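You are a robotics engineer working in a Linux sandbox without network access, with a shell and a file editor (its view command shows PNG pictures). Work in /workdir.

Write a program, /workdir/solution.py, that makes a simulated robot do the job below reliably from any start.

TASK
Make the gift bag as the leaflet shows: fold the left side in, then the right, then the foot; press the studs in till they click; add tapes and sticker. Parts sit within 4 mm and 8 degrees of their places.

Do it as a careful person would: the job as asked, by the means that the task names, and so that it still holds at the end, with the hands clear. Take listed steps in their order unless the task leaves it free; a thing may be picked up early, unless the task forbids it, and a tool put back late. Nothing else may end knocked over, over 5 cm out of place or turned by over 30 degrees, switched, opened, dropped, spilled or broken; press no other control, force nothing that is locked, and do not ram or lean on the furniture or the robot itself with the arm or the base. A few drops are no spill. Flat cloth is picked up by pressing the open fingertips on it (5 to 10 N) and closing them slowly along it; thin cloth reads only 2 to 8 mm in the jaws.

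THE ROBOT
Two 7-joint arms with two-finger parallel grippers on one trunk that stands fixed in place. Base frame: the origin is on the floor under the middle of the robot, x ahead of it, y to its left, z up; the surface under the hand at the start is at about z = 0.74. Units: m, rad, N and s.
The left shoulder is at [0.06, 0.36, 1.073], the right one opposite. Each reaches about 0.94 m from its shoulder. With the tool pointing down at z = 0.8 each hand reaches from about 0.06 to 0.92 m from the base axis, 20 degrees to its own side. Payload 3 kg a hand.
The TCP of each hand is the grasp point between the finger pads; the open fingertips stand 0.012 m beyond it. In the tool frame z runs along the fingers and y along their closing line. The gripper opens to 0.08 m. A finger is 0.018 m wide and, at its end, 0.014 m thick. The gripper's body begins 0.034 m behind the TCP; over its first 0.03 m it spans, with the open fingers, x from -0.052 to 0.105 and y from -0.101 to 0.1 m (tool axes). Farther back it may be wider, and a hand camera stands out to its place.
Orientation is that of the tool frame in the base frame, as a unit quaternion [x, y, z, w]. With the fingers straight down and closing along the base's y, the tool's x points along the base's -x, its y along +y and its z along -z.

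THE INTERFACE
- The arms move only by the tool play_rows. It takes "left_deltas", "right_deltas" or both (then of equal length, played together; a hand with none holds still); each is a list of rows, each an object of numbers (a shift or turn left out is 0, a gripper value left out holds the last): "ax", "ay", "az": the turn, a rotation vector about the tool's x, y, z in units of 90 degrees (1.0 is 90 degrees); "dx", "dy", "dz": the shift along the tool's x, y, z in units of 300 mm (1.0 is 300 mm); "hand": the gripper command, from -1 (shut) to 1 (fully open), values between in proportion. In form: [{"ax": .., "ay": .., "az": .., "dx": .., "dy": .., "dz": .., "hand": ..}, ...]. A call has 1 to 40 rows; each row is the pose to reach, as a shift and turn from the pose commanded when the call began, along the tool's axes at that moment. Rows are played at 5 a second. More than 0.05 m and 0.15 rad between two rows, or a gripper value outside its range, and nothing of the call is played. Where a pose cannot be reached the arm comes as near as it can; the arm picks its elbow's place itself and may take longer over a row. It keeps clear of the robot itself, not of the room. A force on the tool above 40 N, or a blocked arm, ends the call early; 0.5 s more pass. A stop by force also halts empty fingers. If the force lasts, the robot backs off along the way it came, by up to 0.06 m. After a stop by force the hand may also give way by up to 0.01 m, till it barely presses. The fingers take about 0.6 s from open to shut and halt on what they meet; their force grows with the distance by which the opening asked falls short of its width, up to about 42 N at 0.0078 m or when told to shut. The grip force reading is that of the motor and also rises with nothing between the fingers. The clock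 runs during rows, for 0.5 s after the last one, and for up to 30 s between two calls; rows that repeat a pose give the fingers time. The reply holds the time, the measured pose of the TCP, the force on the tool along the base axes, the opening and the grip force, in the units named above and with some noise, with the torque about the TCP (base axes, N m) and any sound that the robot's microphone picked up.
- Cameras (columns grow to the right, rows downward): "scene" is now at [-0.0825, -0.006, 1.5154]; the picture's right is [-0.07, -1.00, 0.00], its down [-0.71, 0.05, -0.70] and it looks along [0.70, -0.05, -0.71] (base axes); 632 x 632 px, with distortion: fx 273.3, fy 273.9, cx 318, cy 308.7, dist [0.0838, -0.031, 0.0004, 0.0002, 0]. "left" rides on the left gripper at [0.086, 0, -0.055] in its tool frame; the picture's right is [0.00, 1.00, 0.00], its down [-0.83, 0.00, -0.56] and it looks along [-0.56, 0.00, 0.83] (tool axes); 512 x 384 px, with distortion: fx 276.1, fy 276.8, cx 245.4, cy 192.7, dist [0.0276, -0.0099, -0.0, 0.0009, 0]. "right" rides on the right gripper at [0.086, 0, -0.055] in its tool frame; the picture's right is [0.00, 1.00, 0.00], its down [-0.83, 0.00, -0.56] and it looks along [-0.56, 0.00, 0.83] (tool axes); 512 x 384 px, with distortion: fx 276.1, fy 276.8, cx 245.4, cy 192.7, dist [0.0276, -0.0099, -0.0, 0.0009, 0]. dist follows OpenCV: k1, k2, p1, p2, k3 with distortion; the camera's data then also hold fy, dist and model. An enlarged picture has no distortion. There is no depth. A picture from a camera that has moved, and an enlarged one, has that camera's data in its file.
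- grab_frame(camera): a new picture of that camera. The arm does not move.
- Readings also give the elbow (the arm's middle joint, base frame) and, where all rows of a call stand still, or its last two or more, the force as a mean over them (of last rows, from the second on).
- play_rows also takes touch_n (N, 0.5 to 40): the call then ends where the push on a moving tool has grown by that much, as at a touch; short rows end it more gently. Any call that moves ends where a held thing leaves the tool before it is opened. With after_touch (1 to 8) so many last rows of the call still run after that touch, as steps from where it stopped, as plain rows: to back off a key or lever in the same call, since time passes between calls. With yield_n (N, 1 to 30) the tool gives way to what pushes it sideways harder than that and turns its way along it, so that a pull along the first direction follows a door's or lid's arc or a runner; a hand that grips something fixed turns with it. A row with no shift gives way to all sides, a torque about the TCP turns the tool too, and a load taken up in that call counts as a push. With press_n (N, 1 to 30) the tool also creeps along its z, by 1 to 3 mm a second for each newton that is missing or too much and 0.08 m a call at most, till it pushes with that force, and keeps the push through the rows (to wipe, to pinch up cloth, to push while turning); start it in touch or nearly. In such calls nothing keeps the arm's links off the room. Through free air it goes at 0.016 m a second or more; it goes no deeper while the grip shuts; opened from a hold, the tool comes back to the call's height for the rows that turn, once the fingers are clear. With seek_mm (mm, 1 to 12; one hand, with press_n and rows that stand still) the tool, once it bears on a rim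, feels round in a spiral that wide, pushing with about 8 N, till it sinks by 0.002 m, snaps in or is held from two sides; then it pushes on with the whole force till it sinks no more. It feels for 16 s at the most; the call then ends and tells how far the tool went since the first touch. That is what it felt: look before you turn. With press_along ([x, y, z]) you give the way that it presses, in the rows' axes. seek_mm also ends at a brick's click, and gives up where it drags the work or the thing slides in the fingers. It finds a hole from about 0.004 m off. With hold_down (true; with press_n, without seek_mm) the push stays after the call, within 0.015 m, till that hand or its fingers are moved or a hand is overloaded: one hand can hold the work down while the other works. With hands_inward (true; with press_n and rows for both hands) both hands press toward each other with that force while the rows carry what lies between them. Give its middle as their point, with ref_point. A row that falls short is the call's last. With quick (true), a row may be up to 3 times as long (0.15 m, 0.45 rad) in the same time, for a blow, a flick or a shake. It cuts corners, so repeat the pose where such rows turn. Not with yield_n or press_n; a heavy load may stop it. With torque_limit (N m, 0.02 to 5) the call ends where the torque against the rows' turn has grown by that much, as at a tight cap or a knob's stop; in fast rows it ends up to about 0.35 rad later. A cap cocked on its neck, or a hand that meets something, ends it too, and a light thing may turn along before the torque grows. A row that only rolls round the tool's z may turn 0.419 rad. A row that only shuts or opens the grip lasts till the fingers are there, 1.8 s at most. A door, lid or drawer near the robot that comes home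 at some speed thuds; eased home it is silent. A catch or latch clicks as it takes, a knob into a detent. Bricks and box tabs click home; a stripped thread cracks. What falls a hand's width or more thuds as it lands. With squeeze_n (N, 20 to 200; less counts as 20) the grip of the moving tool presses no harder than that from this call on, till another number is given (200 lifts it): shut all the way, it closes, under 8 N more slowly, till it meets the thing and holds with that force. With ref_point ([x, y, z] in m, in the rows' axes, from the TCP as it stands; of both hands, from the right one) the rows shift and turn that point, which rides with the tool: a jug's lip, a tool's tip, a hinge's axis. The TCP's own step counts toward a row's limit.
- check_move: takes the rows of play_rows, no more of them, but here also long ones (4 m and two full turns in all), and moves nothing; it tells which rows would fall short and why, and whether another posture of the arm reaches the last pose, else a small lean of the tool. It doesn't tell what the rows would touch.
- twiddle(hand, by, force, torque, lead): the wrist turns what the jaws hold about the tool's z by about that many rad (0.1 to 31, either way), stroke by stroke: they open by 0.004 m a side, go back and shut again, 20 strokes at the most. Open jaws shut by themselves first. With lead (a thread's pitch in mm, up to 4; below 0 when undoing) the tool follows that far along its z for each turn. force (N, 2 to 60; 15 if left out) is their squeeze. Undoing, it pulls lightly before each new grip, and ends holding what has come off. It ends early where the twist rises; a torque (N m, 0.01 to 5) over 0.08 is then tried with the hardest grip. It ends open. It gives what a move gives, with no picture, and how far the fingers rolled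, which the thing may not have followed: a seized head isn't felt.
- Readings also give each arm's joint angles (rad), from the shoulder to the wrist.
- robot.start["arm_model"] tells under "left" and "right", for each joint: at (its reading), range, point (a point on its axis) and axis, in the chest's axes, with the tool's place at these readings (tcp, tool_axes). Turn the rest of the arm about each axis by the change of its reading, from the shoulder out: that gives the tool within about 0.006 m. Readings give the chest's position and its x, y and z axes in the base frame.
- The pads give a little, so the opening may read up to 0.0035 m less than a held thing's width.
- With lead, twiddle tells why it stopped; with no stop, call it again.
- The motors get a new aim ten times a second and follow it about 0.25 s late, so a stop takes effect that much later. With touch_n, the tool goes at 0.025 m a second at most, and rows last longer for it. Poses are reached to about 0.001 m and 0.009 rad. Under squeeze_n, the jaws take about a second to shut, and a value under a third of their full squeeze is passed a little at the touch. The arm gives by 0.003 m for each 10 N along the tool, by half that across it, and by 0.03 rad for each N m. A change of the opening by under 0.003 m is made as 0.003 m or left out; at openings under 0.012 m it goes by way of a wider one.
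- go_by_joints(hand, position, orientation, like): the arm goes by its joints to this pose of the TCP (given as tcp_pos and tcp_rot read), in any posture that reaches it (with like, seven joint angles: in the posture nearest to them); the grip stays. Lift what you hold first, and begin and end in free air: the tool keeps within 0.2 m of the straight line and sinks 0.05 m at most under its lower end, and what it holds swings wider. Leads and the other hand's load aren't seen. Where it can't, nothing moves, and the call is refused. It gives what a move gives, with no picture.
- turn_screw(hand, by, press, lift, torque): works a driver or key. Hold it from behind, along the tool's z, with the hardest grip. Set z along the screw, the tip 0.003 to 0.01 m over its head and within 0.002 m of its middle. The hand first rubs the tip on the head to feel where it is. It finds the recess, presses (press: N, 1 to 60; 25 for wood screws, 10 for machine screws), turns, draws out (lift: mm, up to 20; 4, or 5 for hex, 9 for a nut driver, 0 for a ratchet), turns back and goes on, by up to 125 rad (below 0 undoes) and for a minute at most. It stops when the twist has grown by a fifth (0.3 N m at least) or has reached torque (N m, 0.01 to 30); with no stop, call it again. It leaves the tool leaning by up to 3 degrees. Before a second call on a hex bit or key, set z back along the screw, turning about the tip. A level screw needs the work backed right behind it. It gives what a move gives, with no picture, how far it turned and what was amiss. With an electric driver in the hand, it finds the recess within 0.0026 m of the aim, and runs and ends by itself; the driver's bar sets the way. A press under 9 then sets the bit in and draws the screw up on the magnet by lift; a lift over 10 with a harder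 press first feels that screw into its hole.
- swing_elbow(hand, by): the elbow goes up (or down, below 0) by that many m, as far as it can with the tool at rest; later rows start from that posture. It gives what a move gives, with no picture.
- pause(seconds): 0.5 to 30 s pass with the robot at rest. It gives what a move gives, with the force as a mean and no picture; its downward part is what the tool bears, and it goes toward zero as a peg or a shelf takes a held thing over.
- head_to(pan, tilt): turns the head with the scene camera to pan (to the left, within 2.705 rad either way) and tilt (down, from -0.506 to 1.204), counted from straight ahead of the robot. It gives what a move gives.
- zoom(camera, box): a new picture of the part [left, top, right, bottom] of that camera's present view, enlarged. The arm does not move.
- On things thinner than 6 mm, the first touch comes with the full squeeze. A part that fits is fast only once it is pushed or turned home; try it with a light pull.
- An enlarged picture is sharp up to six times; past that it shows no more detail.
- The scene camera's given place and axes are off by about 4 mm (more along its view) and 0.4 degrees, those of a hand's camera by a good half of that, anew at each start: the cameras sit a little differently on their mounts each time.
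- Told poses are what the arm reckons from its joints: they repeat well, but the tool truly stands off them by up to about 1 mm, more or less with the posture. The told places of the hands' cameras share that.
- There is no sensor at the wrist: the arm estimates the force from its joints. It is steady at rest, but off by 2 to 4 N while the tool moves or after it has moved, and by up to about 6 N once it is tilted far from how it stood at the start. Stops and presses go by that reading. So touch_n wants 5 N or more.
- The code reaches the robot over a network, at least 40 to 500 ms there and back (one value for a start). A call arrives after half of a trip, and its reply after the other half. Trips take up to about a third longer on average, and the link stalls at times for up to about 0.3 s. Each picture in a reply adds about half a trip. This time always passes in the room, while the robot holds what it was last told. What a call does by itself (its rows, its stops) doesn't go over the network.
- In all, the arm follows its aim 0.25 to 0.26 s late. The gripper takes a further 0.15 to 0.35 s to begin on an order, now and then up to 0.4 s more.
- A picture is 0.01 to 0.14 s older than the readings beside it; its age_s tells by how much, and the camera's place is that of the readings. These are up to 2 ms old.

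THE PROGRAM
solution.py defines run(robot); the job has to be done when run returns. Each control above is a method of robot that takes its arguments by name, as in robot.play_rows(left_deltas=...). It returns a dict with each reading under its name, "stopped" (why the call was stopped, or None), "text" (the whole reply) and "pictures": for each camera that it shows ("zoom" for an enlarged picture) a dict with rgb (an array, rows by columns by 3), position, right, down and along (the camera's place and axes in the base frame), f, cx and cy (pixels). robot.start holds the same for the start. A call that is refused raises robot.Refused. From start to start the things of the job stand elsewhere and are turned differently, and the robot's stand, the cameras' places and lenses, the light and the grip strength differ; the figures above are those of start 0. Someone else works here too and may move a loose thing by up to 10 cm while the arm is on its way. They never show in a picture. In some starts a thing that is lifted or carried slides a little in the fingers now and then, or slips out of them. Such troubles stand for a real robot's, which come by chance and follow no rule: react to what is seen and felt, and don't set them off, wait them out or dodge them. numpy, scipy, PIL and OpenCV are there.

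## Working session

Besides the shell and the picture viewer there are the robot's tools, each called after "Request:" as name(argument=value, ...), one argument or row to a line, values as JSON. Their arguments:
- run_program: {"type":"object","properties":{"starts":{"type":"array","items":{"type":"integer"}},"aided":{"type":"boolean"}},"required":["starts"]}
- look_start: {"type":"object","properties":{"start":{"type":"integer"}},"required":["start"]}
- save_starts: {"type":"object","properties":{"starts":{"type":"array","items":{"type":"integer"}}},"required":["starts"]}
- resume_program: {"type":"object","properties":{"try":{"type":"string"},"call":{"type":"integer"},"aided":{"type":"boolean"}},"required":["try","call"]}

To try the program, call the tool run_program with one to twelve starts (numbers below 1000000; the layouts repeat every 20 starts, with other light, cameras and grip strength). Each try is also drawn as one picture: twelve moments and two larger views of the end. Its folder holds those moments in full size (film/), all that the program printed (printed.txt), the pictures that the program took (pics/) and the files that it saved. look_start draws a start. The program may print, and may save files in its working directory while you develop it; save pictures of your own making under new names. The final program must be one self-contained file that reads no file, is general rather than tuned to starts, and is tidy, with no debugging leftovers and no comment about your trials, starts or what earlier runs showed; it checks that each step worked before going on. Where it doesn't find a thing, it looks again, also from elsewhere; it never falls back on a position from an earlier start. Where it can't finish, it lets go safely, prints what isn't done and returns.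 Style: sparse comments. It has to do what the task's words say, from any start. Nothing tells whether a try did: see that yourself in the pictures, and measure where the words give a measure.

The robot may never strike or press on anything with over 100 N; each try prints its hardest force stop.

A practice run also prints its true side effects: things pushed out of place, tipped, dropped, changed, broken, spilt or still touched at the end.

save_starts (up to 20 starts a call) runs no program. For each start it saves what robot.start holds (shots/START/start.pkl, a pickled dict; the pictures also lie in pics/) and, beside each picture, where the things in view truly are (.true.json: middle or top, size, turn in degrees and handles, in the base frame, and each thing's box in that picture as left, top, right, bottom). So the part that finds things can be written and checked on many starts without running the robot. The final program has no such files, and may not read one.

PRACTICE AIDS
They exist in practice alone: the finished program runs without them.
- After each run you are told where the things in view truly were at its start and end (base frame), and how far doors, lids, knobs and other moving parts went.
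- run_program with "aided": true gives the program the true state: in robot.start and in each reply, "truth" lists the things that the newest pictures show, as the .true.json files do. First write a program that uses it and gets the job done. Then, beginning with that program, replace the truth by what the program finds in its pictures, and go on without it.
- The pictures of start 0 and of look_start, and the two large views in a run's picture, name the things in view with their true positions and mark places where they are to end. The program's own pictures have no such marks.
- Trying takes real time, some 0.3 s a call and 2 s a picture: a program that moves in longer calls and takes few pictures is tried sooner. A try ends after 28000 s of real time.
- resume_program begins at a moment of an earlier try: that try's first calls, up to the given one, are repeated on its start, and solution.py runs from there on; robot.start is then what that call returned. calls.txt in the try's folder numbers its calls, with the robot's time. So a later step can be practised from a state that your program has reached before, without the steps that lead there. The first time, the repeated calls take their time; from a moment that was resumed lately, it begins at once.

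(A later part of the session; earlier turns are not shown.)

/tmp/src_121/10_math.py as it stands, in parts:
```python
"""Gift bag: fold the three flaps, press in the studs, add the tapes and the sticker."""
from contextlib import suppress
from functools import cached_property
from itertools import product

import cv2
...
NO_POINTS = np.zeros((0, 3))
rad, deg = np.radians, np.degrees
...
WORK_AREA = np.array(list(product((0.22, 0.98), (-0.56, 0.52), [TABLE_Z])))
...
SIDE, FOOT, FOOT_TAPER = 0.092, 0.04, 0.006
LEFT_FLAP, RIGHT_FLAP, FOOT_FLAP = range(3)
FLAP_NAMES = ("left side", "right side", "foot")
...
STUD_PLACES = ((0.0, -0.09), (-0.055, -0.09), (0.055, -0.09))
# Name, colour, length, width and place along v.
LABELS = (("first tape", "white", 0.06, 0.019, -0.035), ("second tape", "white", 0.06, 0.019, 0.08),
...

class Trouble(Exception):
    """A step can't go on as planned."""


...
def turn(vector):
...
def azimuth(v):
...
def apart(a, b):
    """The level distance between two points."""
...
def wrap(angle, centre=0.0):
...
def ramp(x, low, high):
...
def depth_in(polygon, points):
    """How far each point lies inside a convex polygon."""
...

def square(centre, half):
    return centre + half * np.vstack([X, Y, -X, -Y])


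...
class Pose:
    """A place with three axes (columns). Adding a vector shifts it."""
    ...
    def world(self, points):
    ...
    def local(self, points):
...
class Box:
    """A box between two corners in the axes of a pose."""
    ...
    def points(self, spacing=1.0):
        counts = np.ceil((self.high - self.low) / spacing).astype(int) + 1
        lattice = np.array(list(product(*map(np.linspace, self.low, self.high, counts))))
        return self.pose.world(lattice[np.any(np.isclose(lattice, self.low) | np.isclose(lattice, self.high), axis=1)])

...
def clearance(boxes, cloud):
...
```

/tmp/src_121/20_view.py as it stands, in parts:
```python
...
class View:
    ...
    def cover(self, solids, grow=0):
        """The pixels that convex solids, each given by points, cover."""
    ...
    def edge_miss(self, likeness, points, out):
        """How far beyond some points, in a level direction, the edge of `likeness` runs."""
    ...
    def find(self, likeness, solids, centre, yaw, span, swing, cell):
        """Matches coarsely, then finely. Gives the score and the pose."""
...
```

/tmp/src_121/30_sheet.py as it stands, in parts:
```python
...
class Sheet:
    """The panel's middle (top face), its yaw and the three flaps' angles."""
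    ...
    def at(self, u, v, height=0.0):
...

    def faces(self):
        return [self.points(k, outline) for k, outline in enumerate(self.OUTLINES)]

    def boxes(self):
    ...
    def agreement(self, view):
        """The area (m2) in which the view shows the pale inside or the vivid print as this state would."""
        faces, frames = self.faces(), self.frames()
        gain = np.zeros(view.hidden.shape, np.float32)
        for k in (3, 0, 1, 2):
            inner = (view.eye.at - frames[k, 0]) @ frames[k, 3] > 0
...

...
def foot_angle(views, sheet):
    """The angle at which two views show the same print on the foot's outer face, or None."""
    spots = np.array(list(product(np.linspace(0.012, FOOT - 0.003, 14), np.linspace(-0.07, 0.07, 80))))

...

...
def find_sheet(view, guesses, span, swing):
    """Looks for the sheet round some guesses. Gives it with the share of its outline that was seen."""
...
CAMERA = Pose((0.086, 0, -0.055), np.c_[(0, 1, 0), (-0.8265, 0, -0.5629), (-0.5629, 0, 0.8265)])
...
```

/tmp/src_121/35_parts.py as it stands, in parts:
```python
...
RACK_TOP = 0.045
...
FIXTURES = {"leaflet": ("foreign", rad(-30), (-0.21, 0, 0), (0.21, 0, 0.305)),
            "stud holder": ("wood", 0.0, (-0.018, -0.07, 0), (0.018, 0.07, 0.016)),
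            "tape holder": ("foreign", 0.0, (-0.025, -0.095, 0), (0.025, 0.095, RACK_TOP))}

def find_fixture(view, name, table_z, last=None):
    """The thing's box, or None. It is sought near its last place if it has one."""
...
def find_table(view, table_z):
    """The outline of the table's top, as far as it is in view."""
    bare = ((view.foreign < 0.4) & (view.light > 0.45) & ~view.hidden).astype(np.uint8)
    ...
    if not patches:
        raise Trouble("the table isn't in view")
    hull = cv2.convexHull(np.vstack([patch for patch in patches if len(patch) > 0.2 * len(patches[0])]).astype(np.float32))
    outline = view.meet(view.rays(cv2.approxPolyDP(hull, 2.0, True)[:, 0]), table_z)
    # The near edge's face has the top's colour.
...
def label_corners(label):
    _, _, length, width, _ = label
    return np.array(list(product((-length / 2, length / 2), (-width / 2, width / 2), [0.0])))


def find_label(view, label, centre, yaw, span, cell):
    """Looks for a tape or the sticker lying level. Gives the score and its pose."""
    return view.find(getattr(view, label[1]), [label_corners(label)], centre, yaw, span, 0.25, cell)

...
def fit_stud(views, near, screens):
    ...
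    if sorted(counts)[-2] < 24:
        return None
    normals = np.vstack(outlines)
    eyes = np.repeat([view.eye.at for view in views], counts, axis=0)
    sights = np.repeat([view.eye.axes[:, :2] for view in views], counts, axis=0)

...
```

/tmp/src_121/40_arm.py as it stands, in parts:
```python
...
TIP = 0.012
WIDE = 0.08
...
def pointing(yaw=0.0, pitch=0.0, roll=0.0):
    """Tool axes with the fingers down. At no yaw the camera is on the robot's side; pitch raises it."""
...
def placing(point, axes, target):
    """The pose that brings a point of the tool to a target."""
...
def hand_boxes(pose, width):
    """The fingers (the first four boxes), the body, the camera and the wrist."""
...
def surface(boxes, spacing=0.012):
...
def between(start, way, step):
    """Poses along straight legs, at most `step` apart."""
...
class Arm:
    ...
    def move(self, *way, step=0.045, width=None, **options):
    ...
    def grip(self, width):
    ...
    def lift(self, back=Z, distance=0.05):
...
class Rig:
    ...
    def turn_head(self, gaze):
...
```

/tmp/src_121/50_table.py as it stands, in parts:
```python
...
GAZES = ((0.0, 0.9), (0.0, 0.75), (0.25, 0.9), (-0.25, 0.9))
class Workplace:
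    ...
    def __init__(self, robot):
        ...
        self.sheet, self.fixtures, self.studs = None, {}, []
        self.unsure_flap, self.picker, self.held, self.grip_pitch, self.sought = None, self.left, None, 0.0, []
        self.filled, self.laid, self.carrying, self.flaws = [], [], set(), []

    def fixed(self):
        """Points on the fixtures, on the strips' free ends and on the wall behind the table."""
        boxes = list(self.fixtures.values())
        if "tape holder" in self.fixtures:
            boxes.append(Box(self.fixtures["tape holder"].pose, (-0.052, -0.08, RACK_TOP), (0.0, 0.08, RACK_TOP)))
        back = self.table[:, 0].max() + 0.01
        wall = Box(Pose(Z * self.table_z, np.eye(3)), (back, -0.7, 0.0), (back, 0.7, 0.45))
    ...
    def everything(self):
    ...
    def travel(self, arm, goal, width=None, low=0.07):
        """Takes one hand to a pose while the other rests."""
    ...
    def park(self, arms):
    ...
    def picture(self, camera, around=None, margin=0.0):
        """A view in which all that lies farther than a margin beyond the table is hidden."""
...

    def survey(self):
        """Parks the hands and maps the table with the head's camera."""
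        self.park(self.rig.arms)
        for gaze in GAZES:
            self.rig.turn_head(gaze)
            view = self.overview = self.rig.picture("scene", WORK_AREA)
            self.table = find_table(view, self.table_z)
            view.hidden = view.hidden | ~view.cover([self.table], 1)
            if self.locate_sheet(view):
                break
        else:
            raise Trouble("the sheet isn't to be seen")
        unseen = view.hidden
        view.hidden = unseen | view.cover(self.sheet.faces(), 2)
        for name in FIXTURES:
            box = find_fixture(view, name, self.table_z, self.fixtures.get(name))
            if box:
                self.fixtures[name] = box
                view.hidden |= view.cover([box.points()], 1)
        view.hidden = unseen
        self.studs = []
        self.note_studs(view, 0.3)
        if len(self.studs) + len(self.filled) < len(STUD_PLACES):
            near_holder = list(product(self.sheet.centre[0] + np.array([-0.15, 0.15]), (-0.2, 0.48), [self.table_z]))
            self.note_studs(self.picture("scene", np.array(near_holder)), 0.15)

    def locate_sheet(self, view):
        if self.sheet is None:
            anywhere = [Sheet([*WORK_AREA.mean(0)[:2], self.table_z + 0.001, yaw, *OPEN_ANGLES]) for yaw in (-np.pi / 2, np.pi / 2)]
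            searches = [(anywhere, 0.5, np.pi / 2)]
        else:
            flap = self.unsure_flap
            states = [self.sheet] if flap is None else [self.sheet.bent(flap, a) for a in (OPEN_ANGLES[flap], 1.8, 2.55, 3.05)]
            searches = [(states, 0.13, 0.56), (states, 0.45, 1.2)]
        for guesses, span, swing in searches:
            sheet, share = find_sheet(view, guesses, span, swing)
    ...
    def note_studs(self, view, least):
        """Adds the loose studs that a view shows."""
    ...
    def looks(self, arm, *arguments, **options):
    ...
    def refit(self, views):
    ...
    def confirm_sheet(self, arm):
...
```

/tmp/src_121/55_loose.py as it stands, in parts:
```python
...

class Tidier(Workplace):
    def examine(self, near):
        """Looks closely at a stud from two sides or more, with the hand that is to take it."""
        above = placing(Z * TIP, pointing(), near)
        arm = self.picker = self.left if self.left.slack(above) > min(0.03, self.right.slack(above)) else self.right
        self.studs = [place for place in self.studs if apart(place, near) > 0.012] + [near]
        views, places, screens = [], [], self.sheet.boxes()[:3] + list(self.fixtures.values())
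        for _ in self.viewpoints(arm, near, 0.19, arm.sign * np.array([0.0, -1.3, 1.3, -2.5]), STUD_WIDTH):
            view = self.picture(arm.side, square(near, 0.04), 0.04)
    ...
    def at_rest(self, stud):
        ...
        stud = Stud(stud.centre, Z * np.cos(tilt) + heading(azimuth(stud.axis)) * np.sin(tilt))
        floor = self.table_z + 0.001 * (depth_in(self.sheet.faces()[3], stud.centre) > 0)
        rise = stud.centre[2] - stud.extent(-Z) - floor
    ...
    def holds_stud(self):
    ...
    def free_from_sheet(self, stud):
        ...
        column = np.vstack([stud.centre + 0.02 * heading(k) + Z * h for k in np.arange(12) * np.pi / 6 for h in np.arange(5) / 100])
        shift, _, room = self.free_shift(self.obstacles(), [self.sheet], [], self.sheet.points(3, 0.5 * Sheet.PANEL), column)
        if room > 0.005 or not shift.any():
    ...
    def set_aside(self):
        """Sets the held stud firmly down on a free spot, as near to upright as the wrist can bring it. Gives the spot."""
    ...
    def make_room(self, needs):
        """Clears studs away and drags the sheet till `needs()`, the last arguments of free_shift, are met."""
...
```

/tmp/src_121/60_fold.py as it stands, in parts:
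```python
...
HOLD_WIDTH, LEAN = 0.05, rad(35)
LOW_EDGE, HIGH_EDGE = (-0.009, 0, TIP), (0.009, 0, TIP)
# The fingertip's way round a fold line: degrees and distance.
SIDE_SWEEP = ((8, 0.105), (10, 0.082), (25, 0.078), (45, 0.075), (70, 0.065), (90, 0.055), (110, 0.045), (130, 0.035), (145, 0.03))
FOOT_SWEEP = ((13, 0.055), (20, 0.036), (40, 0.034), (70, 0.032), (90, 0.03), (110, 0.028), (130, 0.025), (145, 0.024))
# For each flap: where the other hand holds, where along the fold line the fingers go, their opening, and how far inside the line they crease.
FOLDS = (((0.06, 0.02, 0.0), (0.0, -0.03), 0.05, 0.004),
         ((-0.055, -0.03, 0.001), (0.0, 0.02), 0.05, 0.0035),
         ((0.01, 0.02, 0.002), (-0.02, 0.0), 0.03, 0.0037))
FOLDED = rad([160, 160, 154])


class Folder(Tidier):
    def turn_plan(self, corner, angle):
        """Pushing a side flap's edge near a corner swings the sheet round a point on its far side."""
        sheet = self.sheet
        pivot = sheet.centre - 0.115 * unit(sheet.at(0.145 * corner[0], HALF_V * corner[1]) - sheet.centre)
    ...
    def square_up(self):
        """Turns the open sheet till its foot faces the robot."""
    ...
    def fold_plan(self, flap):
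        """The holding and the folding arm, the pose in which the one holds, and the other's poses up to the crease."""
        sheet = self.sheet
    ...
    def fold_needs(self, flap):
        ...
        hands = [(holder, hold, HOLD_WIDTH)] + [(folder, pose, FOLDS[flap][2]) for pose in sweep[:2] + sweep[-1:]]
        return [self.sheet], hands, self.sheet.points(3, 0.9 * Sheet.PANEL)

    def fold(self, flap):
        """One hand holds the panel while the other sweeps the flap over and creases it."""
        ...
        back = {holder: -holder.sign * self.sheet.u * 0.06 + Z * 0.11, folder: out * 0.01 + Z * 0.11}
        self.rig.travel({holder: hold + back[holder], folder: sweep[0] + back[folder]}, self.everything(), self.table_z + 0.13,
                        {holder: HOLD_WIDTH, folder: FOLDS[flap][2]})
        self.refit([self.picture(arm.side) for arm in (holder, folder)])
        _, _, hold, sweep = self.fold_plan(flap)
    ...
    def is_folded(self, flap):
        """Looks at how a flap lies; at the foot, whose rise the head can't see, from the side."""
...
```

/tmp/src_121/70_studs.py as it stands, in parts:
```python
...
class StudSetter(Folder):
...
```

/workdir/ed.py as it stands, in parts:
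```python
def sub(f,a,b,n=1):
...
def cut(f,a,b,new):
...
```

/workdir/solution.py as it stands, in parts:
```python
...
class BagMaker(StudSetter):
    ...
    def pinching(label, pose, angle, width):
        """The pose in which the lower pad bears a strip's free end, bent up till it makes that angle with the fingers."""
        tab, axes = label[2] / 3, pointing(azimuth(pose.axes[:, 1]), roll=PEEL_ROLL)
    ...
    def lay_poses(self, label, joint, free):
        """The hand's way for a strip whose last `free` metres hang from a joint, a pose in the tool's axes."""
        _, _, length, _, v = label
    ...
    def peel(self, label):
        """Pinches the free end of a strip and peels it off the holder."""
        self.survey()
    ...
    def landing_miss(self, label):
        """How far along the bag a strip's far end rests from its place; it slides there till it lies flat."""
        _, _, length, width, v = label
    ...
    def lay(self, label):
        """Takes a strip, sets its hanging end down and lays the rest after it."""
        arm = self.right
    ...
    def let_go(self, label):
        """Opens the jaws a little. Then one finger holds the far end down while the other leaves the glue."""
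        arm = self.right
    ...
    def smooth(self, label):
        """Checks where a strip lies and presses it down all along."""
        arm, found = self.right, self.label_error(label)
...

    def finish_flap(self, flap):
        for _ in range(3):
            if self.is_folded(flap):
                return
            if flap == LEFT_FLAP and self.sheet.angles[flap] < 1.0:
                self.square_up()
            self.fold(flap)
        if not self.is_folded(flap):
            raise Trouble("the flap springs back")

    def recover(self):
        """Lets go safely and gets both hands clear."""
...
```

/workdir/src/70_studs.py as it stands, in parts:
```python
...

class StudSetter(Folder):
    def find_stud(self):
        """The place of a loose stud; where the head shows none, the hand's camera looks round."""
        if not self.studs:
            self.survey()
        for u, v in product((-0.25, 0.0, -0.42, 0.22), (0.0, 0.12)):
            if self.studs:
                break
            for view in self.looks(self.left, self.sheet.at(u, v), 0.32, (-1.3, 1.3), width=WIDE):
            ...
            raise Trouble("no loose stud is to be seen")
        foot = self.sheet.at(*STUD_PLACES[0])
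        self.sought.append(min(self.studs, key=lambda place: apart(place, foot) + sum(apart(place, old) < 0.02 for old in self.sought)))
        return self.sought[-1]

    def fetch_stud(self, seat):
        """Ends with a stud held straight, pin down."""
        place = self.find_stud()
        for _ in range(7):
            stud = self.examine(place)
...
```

```bash
cd /workdir && cat > /tmp/e.py <<'E'
from ed import *
# ---- functional changes
f='10_math.py'
sub(f,'''from contextlib import suppress
from functools import cached_property
from itertools import product
''','''from collections import namedtuple
from contextlib import suppress
from functools import cached_property
from itertools import chain, product
''')
cut(f,'# Name, colour, length','\n\nclass Trouble','''
Label = namedtuple("Label", "name colour length width v")
LABELS = (Label("first tape", "white", 0.06, 0.019, -0.035),
          Label("second tape", "white", 0.06, 0.019, 0.08),
          Label("sticker", "purple", 0.052, 0.03, 0.023))
''')
f='35_parts.py'
sub(f,'''    """The outline of the table's top, as far as it is in view."""''','''    """The outline of the table's top as far as it is in view, or None."""''')
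sub(f,'''        raise Trouble("the table isn't in view")
    hull = cv2.convexHull(np.vstack([patch for patch in patches if len(patch) > 0.2 * len(patches[0])]).astype(np.float32))
''','''        return None
    large = np.vstack([patch for patch in patches if len(patch) > 0.2 * len(patches[0])])
    hull = cv2.convexHull(large.astype(np.float32))
''')
sub(f,'''    _, _, length, width, _ = label
    return np.array(list(product((-length / 2, length / 2), (-width / 2, width / 2), [0.0])))
''','''    return np.array(list(product((-0.5, 0.5), (-0.5, 0.5), [0.0]))) * (label.length, label.width, 0.0)
''')
sub(f,'getattr(view, label[1])','getattr(view, label.colour)')
f='50_table.py'
cut(f,'        self.unsure_flap, self.picker','\n    def fixed','''        self.unsure_flap, self.filled, self.carrying = None, [], set()
''')
sub(f,'''        if "tape holder" in self.fixtures:
            boxes.append(Box(self.fixtures["tape holder"].pose, (-0.052, -0.08, RACK_TOP), (0.0, 0.08, RACK_TOP)))
''','''        if "tape holder" in self.fixtures:
            boxes.append(Box(self.fixtures["tape holder"].pose, (-0.052, -0.08, RACK_TOP), (0.052, 0.08, RACK_TOP)))
''')
cut(f,'    def survey(self):','    def locate_sheet','''    def survey(self):
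        """Parks the hands and maps the table with the head's camera; the head turns if something is missing."""
        self.park(self.rig.arms)
        for gaze in GAZES:
            self.rig.turn_head(gaze)
            view = self.overview = self.rig.picture("scene", WORK_AREA)
            if self.locate_table(view) and self.locate_sheet(view) and self.locate_fixtures(view):
                break
        else:
            raise Trouble("the sheet or the tape holder isn't to be seen")
        self.studs = []
        self.note_studs(view, 0.3)
        if len(self.studs) + len(self.filled) < len(STUD_PLACES):
            corners = product(self.sheet.centre[0] + np.array([-0.15, 0.15]), (-0.2, 0.48), [self.table_z])
            self.note_studs(self.picture("scene", np.array(list(corners))), 0.15)

    def locate_table(self, view):
        table = find_table(view, self.table_z)
        if table is not None:
            self.table = table
            view.hidden |= ~view.cover([table], 1)
        return table is not None

    def locate_fixtures(self, view):
        unseen = view.hidden
        view.hidden = unseen | view.cover(self.sheet.faces(), 2)
        for name in FIXTURES:
            box = find_fixture(view, name, self.table_z, self.fixtures.get(name))
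            if box:
                self.fixtures[name] = box
                view.hidden |= view.cover([box.points()], 1)
        view.hidden = unseen
        return "tape holder" in self.fixtures

''')
f='55_loose.py'
sub(f,'''class Tidier(Workplace):
''','''class Tidier(Workplace):
    """Takes up loose studs and makes room round the sheet."""

    def __init__(self, robot):
        super().__init__(robot)
        self.picker, self.held, self.grip_pitch = self.left, None, 0.0

''')
f='60_fold.py'
cut(f,'SIDE_SWEEP =','FOLDED =','''SIDE_SWEEP = ((8, 0.105), (10, 0.082), (25, 0.078), (45, 0.075), (70, 0.065), (90, 0.055), (110, 0.045), (130, 0.035),
              (145, 0.03))
FOOT_SWEEP = ((13, 0.055), (20, 0.036), (40, 0.034), (70, 0.032), (90, 0.03), (110, 0.028), (130, 0.025), (145, 0.024))
# Where the other hand holds, where the fingers cross the fold line, their opening, and how far inside it they crease.
Fold = namedtuple("Fold", "hold along width inset sweep")
FOLDS = (Fold((0.06, 0.02, 0.0), (0.0, -0.03), 0.05, 0.004, SIDE_SWEEP),
         Fold((-0.055, -0.03, 0.001), (0.0, 0.02), 0.05, 0.0035, SIDE_SWEEP),
         Fold((0.01, 0.02, 0.002), (-0.02, 0.0), 0.03, 0.0037, FOOT_SWEEP))
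''')
sub(f,'''class Folder(Tidier):
''','''class Folder(Tidier):
    """Turns the sheet to face the robot and folds its flaps."""

''')
cut(f,'''        """The holding and the folding arm''','    def fold(self','''        """The holding and the folding arm, the one's pose, and the other's poses up to the crease."""
        sheet, fold = self.sheet, FOLDS[flap]
        holder, folder = (self.left, self.right) if flap == RIGHT_FLAP else (self.right, self.left)
        hold = placing(LOW_EDGE, pointing(azimuth(-holder.sign * sheet.u), LEAN), sheet.at(*fold.hold))
        hinge, out = sheet.hinge(flap)
        hinge = hinge + sheet.u * fold.along[0] + sheet.v * fold.along[1] + Z * 0.001
        axes = pointing(azimuth(out), LEAN)
        sweep = [placing(HIGH_EDGE, axes, hinge + distance * (out * np.cos(rad(angle)) + Z * np.sin(rad(angle))))
                 for angle, distance in fold.sweep]
        sweep += [placing(LOW_EDGE, axes, hinge - out * reach + Z * height)
                  for reach, height in ((0.01, 0.0055), (fold.inset, 0.0))]
        return holder, folder, hold, sweep

    def fold_needs(self, flap):
        holder, folder, hold, sweep = self.fold_plan(flap)
        hands = [(holder, hold, HOLD_WIDTH)] + [(folder, pose, FOLDS[flap].width) for pose in sweep[:2] + sweep[-1:]]
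        return [self.sheet], hands, self.sheet.inner_corners(0.9)

''')
sub(f,'''        self.rig.travel({holder: hold + back[holder], folder: sweep[0] + back[folder]}, self.everything(), self.table_z + 0.13,
                        {holder: HOLD_WIDTH, folder: FOLDS[flap][2]})
''','''        self.rig.travel({holder: hold + back[holder], folder: sweep[0] + back[folder]}, self.everything(),
                        self.table_z + 0.13, {holder: HOLD_WIDTH, folder: FOLDS[flap].width})
''')
open('src/'+f,'a').write('''
    def finish_flap(self, flap):
        for _ in range(3):
            if self.is_folded(flap):
                return
            if flap == LEFT_FLAP and self.sheet.angles[flap] < 1.0:
                self.square_up()
            self.fold(flap)
        if not self.is_folded(flap):
            raise Trouble("the flap springs back")
''')
sub('30_sheet.py','''    def faces(self):''','''    def inner_corners(self, share):
        """The corners of a rectangle that spans that share of the panel."""
        return self.points(PANEL_FACE, share * self.PANEL)

    def faces(self):''')
sub('10_math.py','LEFT_FLAP, RIGHT_FLAP, FOOT_FLAP = range(3)','LEFT_FLAP, RIGHT_FLAP, FOOT_FLAP, PANEL_FACE = range(4)')
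sub('30_sheet.py','for k in (3, 0, 1, 2):','for k in (PANEL_FACE, LEFT_FLAP, RIGHT_FLAP, FOOT_FLAP):')
sub('55_loose.py','self.sheet.faces()[3]','self.sheet.faces()[PANEL_FACE]',0)
sub('55_loose.py','self.sheet.boxes()[:3]','self.sheet.boxes()[:PANEL_FACE]',0)
sub('55_loose.py','self.sheet.points(3, 0.5 * Sheet.PANEL)','self.sheet.inner_corners(0.5)')
f='70_studs.py'
sub(f,'self.sheet.points(3, 0.9 * Sheet.PANEL)','self.sheet.inner_corners(0.9)')
sub(f,'''class StudSetter(Folder):
''','''class StudSetter(Folder):
    """Stands studs upright and presses them into their sockets."""

    def __init__(self, robot):
        super().__init__(robot)
        self.sought = []

''')
cut(f,'        foot = self.sheet.at(*STUD_PLACES[0])','\n    def fetch_stud','''        foot = self.sheet.at(*STUD_PLACES[0])

        def cost(place):
            return apart(place, foot) + sum(apart(place, tried) < 0.02 for tried in self.sought)

        self.sought.append(min(self.studs, key=cost))
        return self.sought[-1]
''')
E
./py.sh /tmp/e.py
cat > src/80_tapes.py <<'E'


# ---------------------------------------------------------------- the tapes and the sticker

PINCH = (0, 0, 0.016)
# While a strip is laid, its pinched joint goes round its far end: degrees of the strip and of the hand's roll.
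LAY_SWEEP = ((64, 28), (55, 24), (46, 12), (32, 8), (21, 10), (11, 12))
BAG_TOP = 0.0033
PEEL_WIDTH, PEEL_ROLL, FIRST_GAP = 0.04, rad(40), 0.013


def pinching(label, strip, angle, width):
    """The pose in which the lower pad bears a strip's free end, bent up till it makes that angle with the fingers."""
    tab, axes = label.length / 3, pointing(azimuth(strip.axes[:, 1]), roll=PEEL_ROLL)
    shut = placing(PINCH, axes, strip.world((-tab / 2, 0, 0)))
    return shut + axes @ (0, tab * np.sin(rad(angle)) - width / 2, tab * (1 - np.cos(rad(angle))))


def beneath(label, strip):
    """The pose from which the lower pad rises under a strip's free end without shoving the strip along."""
    rise = label.length / 3 * (np.cos(PEEL_ROLL) - np.sin(rad(20))) / np.sin(PEEL_ROLL)
    return pinching(label, strip, 20, PEEL_WIDTH) + Z * -(rise + 0.004)


class Labeller(StudSetter):
    """Peels the tapes and the sticker off their holder and lays them on the bag."""

    def __init__(self, robot):
        super().__init__(robot)
        self.laid, self.flaws = [], []

    def find_strip(self, label):
        """A strip's pose on the holder, x leading away from its free end. If the head sees none, the hand looks."""
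        rack = self.fixtures["tape holder"].pose + Z * RACK_TOP
        for view in chain([self.overview], self.looks(self.right, rack.at, 0.3, (0.0, 1.2), width=WIDE)):
            score, strip = find_label(view, label, rack.at, azimuth(rack.axes[:, 0]), 0.08, 0.001)
            if score > 0.15:
                return strip if rack.local(strip.at)[0] < 0 else Pose(strip.at, strip.axes @ turn(Z * np.pi))
        raise Trouble(f"no {label.name} is on the holder")

    def lay_poses(self, label, joint, free):
        """The hand's way for a strip whose last `free` metres hang from a joint, a pose in the tool's axes."""
        far_end = self.sheet.at(label.length / 2, label.v, BAG_TOP)
        return [placing(joint.at, pointing(self.sheet.yaw + np.pi / 2, roll=roll) @ joint.axes.T,
                        far_end + 0.99 * free * (Z * np.sin(angle) - self.sheet.u * np.cos(angle)))
                for angle, roll in rad(LAY_SWEEP)]

    def pinning(self, label, slack=0.0):
        """The pose and opening in which the outer finger bears on a strip's far end and the inner one keeps it taut."""
        width, roll = 2 * label.length / 3 - 0.0215 + 1.65 * slack, rad(-14)
        spot = self.sheet.at((width + 0.014) * np.cos(roll) - label.length / 6 - 0.0055 - slack, label.v, BAG_TOP)
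        return placing((0, -width / 2 - 0.014, TIP), pointing(self.sheet.yaw + np.pi / 2, roll=roll), spot), width

    def label_needs(self, label, clutter=NO_POINTS):
        way = self.lay_poses(label, Pose(PINCH, np.eye(3)), 2 * label.length / 3)
        hands = [(self.right, pose, 0.05) for pose in (way[0], way[3], way[-1], self.pinning(label)[0])]
        supports = np.array([self.sheet.at(u, v) for u in (-0.05, 0.07) for v in (min(label.v, 0.0) - 0.035, 0.09)])
        return [self.sheet], hands, supports, clutter

    def peel(self, label):
        """Pinches the free end of a strip and peels it off the holder."""
        self.survey()
        arm, strip = self.right, self.find_strip(label)
        hand = surface(hand_boxes(beneath(label, strip), PEEL_WIDTH), 0.02)
        self.make_room(lambda: self.label_needs(label, hand))
        yaw = azimuth(strip.axes[:, 1])
        for view in self.looks(arm, strip.at, 0.2, (yaw, yaw - 1.2), width=PEEL_WIDTH):
            score, strip = find_label(view, label, strip.at, yaw - np.pi / 2, 0.02, 0.0004)
            if score > 0.2:
                break
        else:
            raise Trouble(f"the {label.name} isn't where it was")
        under = beneath(label, strip)
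        outside = under + strip.axes[:, 0] * -0.005
        above = outside + outside.axes[:, 2] * -0.035
        self.travel(arm, above, PEEL_WIDTH, 0.08)
        arm.move(outside, step=0.012)
        arm.move(under, pinching(label, strip, 20, PEEL_WIDTH), step=0.0025)
        widths = np.linspace(PEEL_WIDTH, 2 * label.length / 3 * np.sin(rad(20)), 9)
        arm.move(*[pinching(label, strip, 20, width) for width in widths], width=widths)
        self.carrying.add(arm)
        arm.move(pinching(label, strip, 0, 0.0), width=0.0)
        if arm.width > 0.004:
            self.carrying.clear()
            arm.grip(PEEL_WIDTH)
            arm.move(under, outside, above, step=0.005)
            raise Trouble(f"the {label.name} is wedged between the fingers")
        arm.move(*[arm.aim + strip.axes @ shift for shift in ((0, 0, 0.008), (0.005, 0, 0.02), (0.01, 0, 0.06))],
                 step=0.005)

    def show_strip(self):
        """Holds the strip up over bare table. Gives the other hand's view of it."""
        cloud, axes = self.everything(), pointing(roll=rad(-40))

        def showing(backdrop):
            return placing(0.03 * Z, axes, backdrop + axes[:, 1] * 0.22)

        def room(backdrop):
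            return min(np.hypot(*(cloud - backdrop)[:, :2].T).min(), depth_in(self.table, backdrop),
                       clearance(hand_boxes(showing(backdrop), 0.0), cloud))

        pose = showing(max(grid(np.arange(0.34, 0.59, 0.04), np.arange(-0.36, 0.0, 0.04), [self.table_z]), key=room))
        self.travel(self.right, pose, 0.0, 0.13)
        watching = placing(CAMERA.world(0.33 * Z), pointing(-np.pi / 2, rad(-16)), pose.world(0.03 * Z))
        self.rig.travel({self.left: watching}, cloud, self.table_z + 0.1, {self.left: WIDE})
        return self.picture("left", square(pose.world(0.03 * Z), 0.04))

    def hanging(self, label):
        """Sees how a strip hangs from the fingers. Gives its first free joint and the length beyond that."""
        view, length, pose = self.show_strip(), label.length, self.right.pose
        # Seen from the plane between the pads, the strip lies level.
        plane = Pose(pose.at, pose.axes[:, [2, 0, 1]])
        view.eye = Pose(plane.local(view.eye.at), plane.axes.T @ view.eye.axes)
        expected = X * (PINCH[2] + length / 6)
        score, strip = view.find(view.foreign * view.strip, [label_corners(label)], expected, 0.0, 0.02, 0.6, 0.0003)
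        if score < 0.15:
            self.carrying.clear()
            raise Trouble(f"the {label.name} isn't in the fingers")
        free = 2 * length / 3 if strip.world(X * -length / 6)[0] > TIP - 0.001 else length / 3
        along, across, _ = strip.world(X * (length / 2 - free))
        return Pose((across, 0, along), turn(Y * azimuth(strip.axes[:, 0]))), free

    def landing_miss(self, label):
        """How far along the bag a strip's far end rests from its place; it slides there till it lies flat."""
        end = np.array([self.sheet.at(label.length / 2, label.v + part * label.width, BAG_TOP)
                        for part in np.linspace(-0.4, 0.35, 11)])
        view = self.picture("right", square(end.mean(0), 0.04))
        return view.edge_miss(view.strip, end, self.sheet.u)

    def lay(self, label):
        """Takes a strip, sets its hanging end down and lays the rest after it."""
        arm = self.right
        if label in self.laid:
            return
        if arm not in self.carrying:
            self.peel(label)
        self.make_room(lambda: self.label_needs(label))
        self.refit(list(self.looks(arm, self.sheet.at(0, -0.01), 0.26, [0.0])))
        poses = self.lay_poses(label, *self.hanging(label))
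        self.travel(arm, poses[0] + Z * 0.02, low=0.11)
        self.confirm_sheet(arm)
        arm.move(*poses[:4], step=0.004)
        for _ in range(3):
            miss = self.landing_miss(label)
            poses = [pose + self.sheet.u * -miss for pose in poses]
            if abs(miss) < 0.001:
                break
            arm.move(poses[3], step=0.003)
        arm.move(*poses[3:], step=0.003)
        self.carrying.clear()
        self.laid.append(label)
        self.let_go(label)

    def let_go(self, label):
        """Opens the jaws a little. Then one finger holds the far end down while the other leaves the glue."""
        arm = self.right
        arm.grip(FIRST_GAP)
        # The glued finger either draws the strip and the bag along, or bends the strip open.
        pose, width = self.pinning(label, FIRST_GAP / 2 * ramp(self.landing_miss(label), -0.0045, 0.0))
        way = between(arm.aim, [pose], 0.004)
        widths = np.linspace(FIRST_GAP, width, len(way) + 1)[1:]
        arm.move(*way, *[pose + Z * -depth for depth in (0.002, 0.004, 0.0055)], width=widths)
        arm.move(arm.aim, arm.aim + arm.aim.axes[:, 1] * 0.02, step=0.002, width=width + 0.004 * np.arange(1, 11))
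        arm.move(arm.aim + Z * 0.05, step=0.004)

    def label_error(self, label):
        """A strip's pose on the bag and how far it is from its place (m, rad)."""
        for view in self.looks(self.right, self.sheet.at(0, label.v / 2), 0.26, (0.0, 1.2), width=WIDE):
            sheet, share = find_sheet(view, [self.sheet], 0.06, 0.24)
            place = sheet.at(0, label.v, 0.003)
            score, strip = find_label(view, label, place, sheet.yaw, 0.025, 0.0005)
            if share > 0.45 and score > 0.2:
                self.sheet = sheet
                return strip, apart(strip.at, place), abs(wrap(azimuth(strip.axes[:, 0]) - sheet.yaw))
        raise Trouble(f"the {label.name} isn't on the bag")

    def smooth(self, label):
        """Checks where a strip lies and presses it down all along."""
        strip, offset, twist = self.label_error(label)
        arm, axes = self.right, pointing(azimuth(strip.axes[:, 1]))
        spots = [placing(Z * TIP, axes, strip.world(X * part * label.length / 3)) for part in (1, 0, -1)]
        self.travel(arm, spots[0] + Z * 0.03, 0.0)
        arm.move(*[spot + Z * rise for spot in spots for rise in (0.008, -0.004, -0.004, -0.004, 0.008)], step=0.004)
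        arm.move(arm.aim + Z * 0.05)
        if offset > 0.004 or twist > rad(8):
            self.flaws.append(f"the {label.name} lies {1000 * offset:.0f} mm and {deg(twist):.0f} degrees off")
E
cat > src/90_job.py <<'E'


# ---------------------------------------------------------------- the job

class BagMaker(Labeller):
    """Takes the leaflet's steps in their order."""

    def steps(self):
        yield "finding the sheet", self.calibrate
        for flap, name in enumerate(FLAP_NAMES):
            yield f"folding the {name}", self.finish_flap, flap
        for number, place in enumerate(STUD_PLACES, 1):
            yield f"setting stud {number}", self.set_stud, place
        for label in LABELS:
            yield f"laying the {label.name}", self.lay, label
            yield f"smoothing the {label.name}", self.smooth, label
        yield "leaving the bag on the table", self.make_room, lambda: ([self.sheet], [], self.sheet.inner_corners(0.8))

    def recover(self):
        """Lets go safely and gets both hands clear."""
        for arm in self.rig.arms:
            if arm.aim.at[2] < self.table_z + 0.08:
                arm.lift()
        if self.holds_stud():
            self.set_aside()
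        self.park(self.rig.arms)

    def attempt(self, name, step, *arguments):
        """Tries a step some times, with a fresh look after each setback. Tells whether it was done."""
        for setbacks in range(6):
            try:
                if setbacks:
                    self.recover()
                    self.survey()
                step(*arguments)
                return True
            except (Trouble, np.linalg.LinAlgError, cv2.error) as trouble:
                print(f"{name}: {trouble}")
        return False

    def make(self):
        """Does the steps till one fails. Gives what isn't done."""
        steps = list(self.steps())
        while steps and self.attempt(*steps[0]):
            steps.pop(0)
        undone = self.flaws + [step[0] for step in steps]
        return undone if self.attempt("getting clear", self.recover) else undone + ["getting clear"]


def run(robot):
    undone = BagMaker(robot).make()
    print("Not done: " + "; ".join(undone) if undone else "The gift bag is made.")
E
cat > /tmp/e.py <<'E'
from ed import *
sub('10_math.py','''def square(centre, half):''','''def grid(*axes):
    return np.array(list(product(*axes)))


def square(centre, half):''')
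sub('10_math.py','lattice = np.array(list(product(*map(np.linspace, self.low, self.high, counts))))','lattice = grid(*map(np.linspace, self.low, self.high, counts))')
sub('30_sheet.py','np.array(list(product(np.linspace(0.012, FOOT - 0.003, 14), np.linspace(-0.07, 0.07, 80))))','grid(np.linspace(0.012, FOOT - 0.003, 14), np.linspace(-0.07, 0.07, 80))')
sub('35_parts.py','np.array(list(product((-0.5, 0.5), (-0.5, 0.5), [0.0])))','grid((-0.5, 0.5), (-0.5, 0.5), [0.0])')
sub('50_table.py','''            corners = product(self.sheet.centre[0] + np.array([-0.15, 0.15]), (-0.2, 0.48), [self.table_z])
            self.note_studs(self.picture("scene", np.array(list(corners))), 0.15)''','''            corners = grid(self.sheet.centre[0] + np.array([-0.15, 0.15]), (-0.2, 0.48), [self.table_z])
            self.note_studs(self.picture("scene", corners), 0.15)''')
E
./py.sh /tmp/e.py; awk 'length>120{print FILENAME":"FNR":"$0}' src/*.py
```

```text
src/20_view.py:119:                cv2.fillConvexPoly(mask, cv2.convexHull(np.round(self.project(points) * 8).astype(np.int32)), 1, shift=3)
src/20_view.py:127:        return pixels, normals * np.where(np.sum(normals * (pixels - self.project(middles)), axis=1) < 0, -1, 1)[:, None]
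src/20_view.py:165:        like, fits = self.sample(likeness * ~self.hidden, pixels), self.sample((2 * likeness - 1) * ~self.hidden, pixels)
src/30_sheet.py:90:        pixels, normals = view.normals(self.points(faces, spots), self.points(faces, np.array(ahead)), corners.mean(1)[faces])
src/30_sheet.py:105:    return np.sum((view.project(sheet.points(faces, spots) + shift) - found) * normals, axis=1) / view.scale(sheet.centre)
src/30_sheet.py:114:        return np.concatenate([outline_misses(view, Sheet(prior + scaled * slack), mark) for view, mark in zip(views, marks)])
src/30_sheet.py:150:        matches = view.match(view.paper, solids, guess.centre, guess.yaw + np.arange(-swing, swing + 0.01, 0.08), span, 0.005)
src/30_sheet.py:164:                      [(8.03, 47.64, -7.51), (-8.09, 48.13, -7.05)], [(-8.09, 48.13, -7.05), (-8.33, 41.06, -6.68)]]) / 1000
src/30_sheet.py:196:            + [np.sum((view.project(points) - found) * normals, axis=1) / 0.7 for view, (points, normals, found) in pads])
src/35_parts.py:50:    PROFILE = np.array([(0.9, -9.0), (1.6, -8.0), (6.8, -5.0), (7.0, -4.5), (7.0, 2.5), (6.5, 3.7), (5.2, 4.5), (0, 5.0)]) / 1000
src/35_parts.py:62:        return self.centre + 0.007 * np.array([heading(a) + Z * h for a in np.arange(8) * np.pi / 4 for h in (-0.7, 0.7)])
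src/35_parts.py:72:    for patch in blobs(cv2.morphologyEx((view.gold > 0.5).astype(np.uint8) * ~view.hidden, cv2.MORPH_CLOSE, disc(3)), 6):
src/35_parts.py:105:    left, middle, right = (view.sample(grey, view.project(point) + (spots + (side, 0)) * scale) for side in (-0.0008, 0, 0.0008))
src/35_parts.py:135:        fits.append(((np.sum(np.minimum(misses(x, axes) ** 2, 4)) + x[5:] @ x[5:]) / len(normals) + unlikely, stud(x, axes)))
src/40_arm.py:156:        self.clicks += any(line.startswith("heard") and ("snap" in line or "click" in line) for line in reply["text"].splitlines())
src/40_arm.py:165:            rows = {f"{arm.side}_deltas": [arm.row(nth(track, k), nth(np.atleast_1d(widths.get(arm)), k)) for k in numbers]
src/40_arm.py:180:                self.play({arm: arm.route(goal, cloud, low, margin) for arm, goal in goals.items()}, 1.8 * margin, widths)
src/40_arm.py:182:                     if np.linalg.norm(arm.pose.at - goal.at) + 0.08 * np.linalg.norm(arm.pose.turn_to(goal)) > limit + 0.001}
src/40_arm.py:205:            picture = self.call("zoom", camera=camera, box=np.r_[middle - half, middle + half].astype(int).tolist())["pictures"]["zoom"]
src/40_arm.py:208:        boxes = [box for arm in self.arms for box in hand_boxes(arm.pose, arm.width)[:4 if arm.side == camera else None]]
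src/50_table.py:33:        return sheet.boxes() + [Box(frame, (u - 0.007, v - 0.007, 0), (u + 0.007, v + 0.007, 0.015)) for u, v in self.filled]
src/50_table.py:103:            anywhere = [Sheet([*WORK_AREA.mean(0)[:2], self.table_z + 0.001, yaw, *OPEN_ANGLES]) for yaw in (-np.pi / 2, np.pi / 2)]
src/50_table.py:107:            states = [self.sheet] if flap is None else [self.sheet.bent(flap, a) for a in (OPEN_ANGLES[flap], 1.8, 2.55, 3.05)]
src/50_table.py:189:        The step takes the sheet through `sheets` and the arms through `hands` (arm, pose, width); `supports` must stay on the table.
src/50_table.py:196:            margin = min([depth_in(self.table, supports + shift).min() - 0.01] + [arm.slack(pose + shift) for arm, pose, _ in hands])
src/50_table.py:206:        for shift in sorted((X * x + Y * y for x, y in product(np.arange(-20, 21) / 100, np.arange(-30, 31) / 100)), key=np.linalg.norm):
src/55_loose.py:6:# Where the head of an upright stud sits beyond the TCP: as deep in the jaws as the table allows, or proud of the fingertips.
src/55_loose.py:54:        """The best pose in which to take a stud by its head, and the room that it leaves. Askew, it can only be moved."""
src/55_loose.py:63:        cloud = cloud[(cloud[:, 2] > stud.centre[2] + seat - 0.0108) & (np.linalg.norm(cloud - stud.centre, axis=1) < 0.25)]
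src/55_loose.py:65:        best_across, best_pitch = (0.0, 0.0) if askew else (-0.0025 * (stud.tilt > rad(20)), rad(-15) * (stud.tilt > rad(60)))
src/55_loose.py:67:        for (yaw, penalty), pitch, across in product(yaws, rad([0, -8, 8, -15, 15, -24, 24]), (-0.004, -0.0025, 0, 0.0025, 0.004)):
src/55_loose.py:132:        column = np.vstack([stud.centre + 0.02 * heading(k) + Z * h for k in np.arange(12) * np.pi / 6 for h in np.arange(5) / 100])
src/55_loose.py:140:        """Sets the held stud firmly down on a free spot, as near to upright as the wrist can bring it. Gives the spot."""
src/55_loose.py:143:        pitches = [pitch for pitch in upright - RESTING_TILTS if abs(held.axis[1]) < 0.15 and rad(-33) < pitch < rad(75)]
src/55_loose.py:152:            room = min(np.hypot(*(cloud - spot)[:, :2].T).min() - 0.035, depth_in(self.table, spot) - 0.08, arm.slack(pose) - 0.03,
src/55_loose.py:154:            return apart(spot, arm.aim.at) + 30 * max(0.015 - room, 0.0) + 3 * max(remote - spot[1], 0.0) + (not arm.can_turn(pose))
src/55_loose.py:156:        spot = min((np.array([x, y, height]) for x, y in product(np.arange(0.36, 0.8, 0.02), np.arange(0.1, 0.45, 0.02))), key=cost)
src/55_loose.py:168:            crowding = [place for place in self.studs if max(depth_in(face, place) for face in self.sheet.faces()) > -0.02]
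src/60_fold.py:29:        sheets = [sheet.moved(pivot + turn(Z * a) @ (sheet.centre - pivot), sheet.yaw + a) for a in np.linspace(0, angle, 4)]
src/70_studs.py:51:        """Finds the bag anew from just above a socket. The gap under the foot blurs its outline, so the print's edge tells v."""
```

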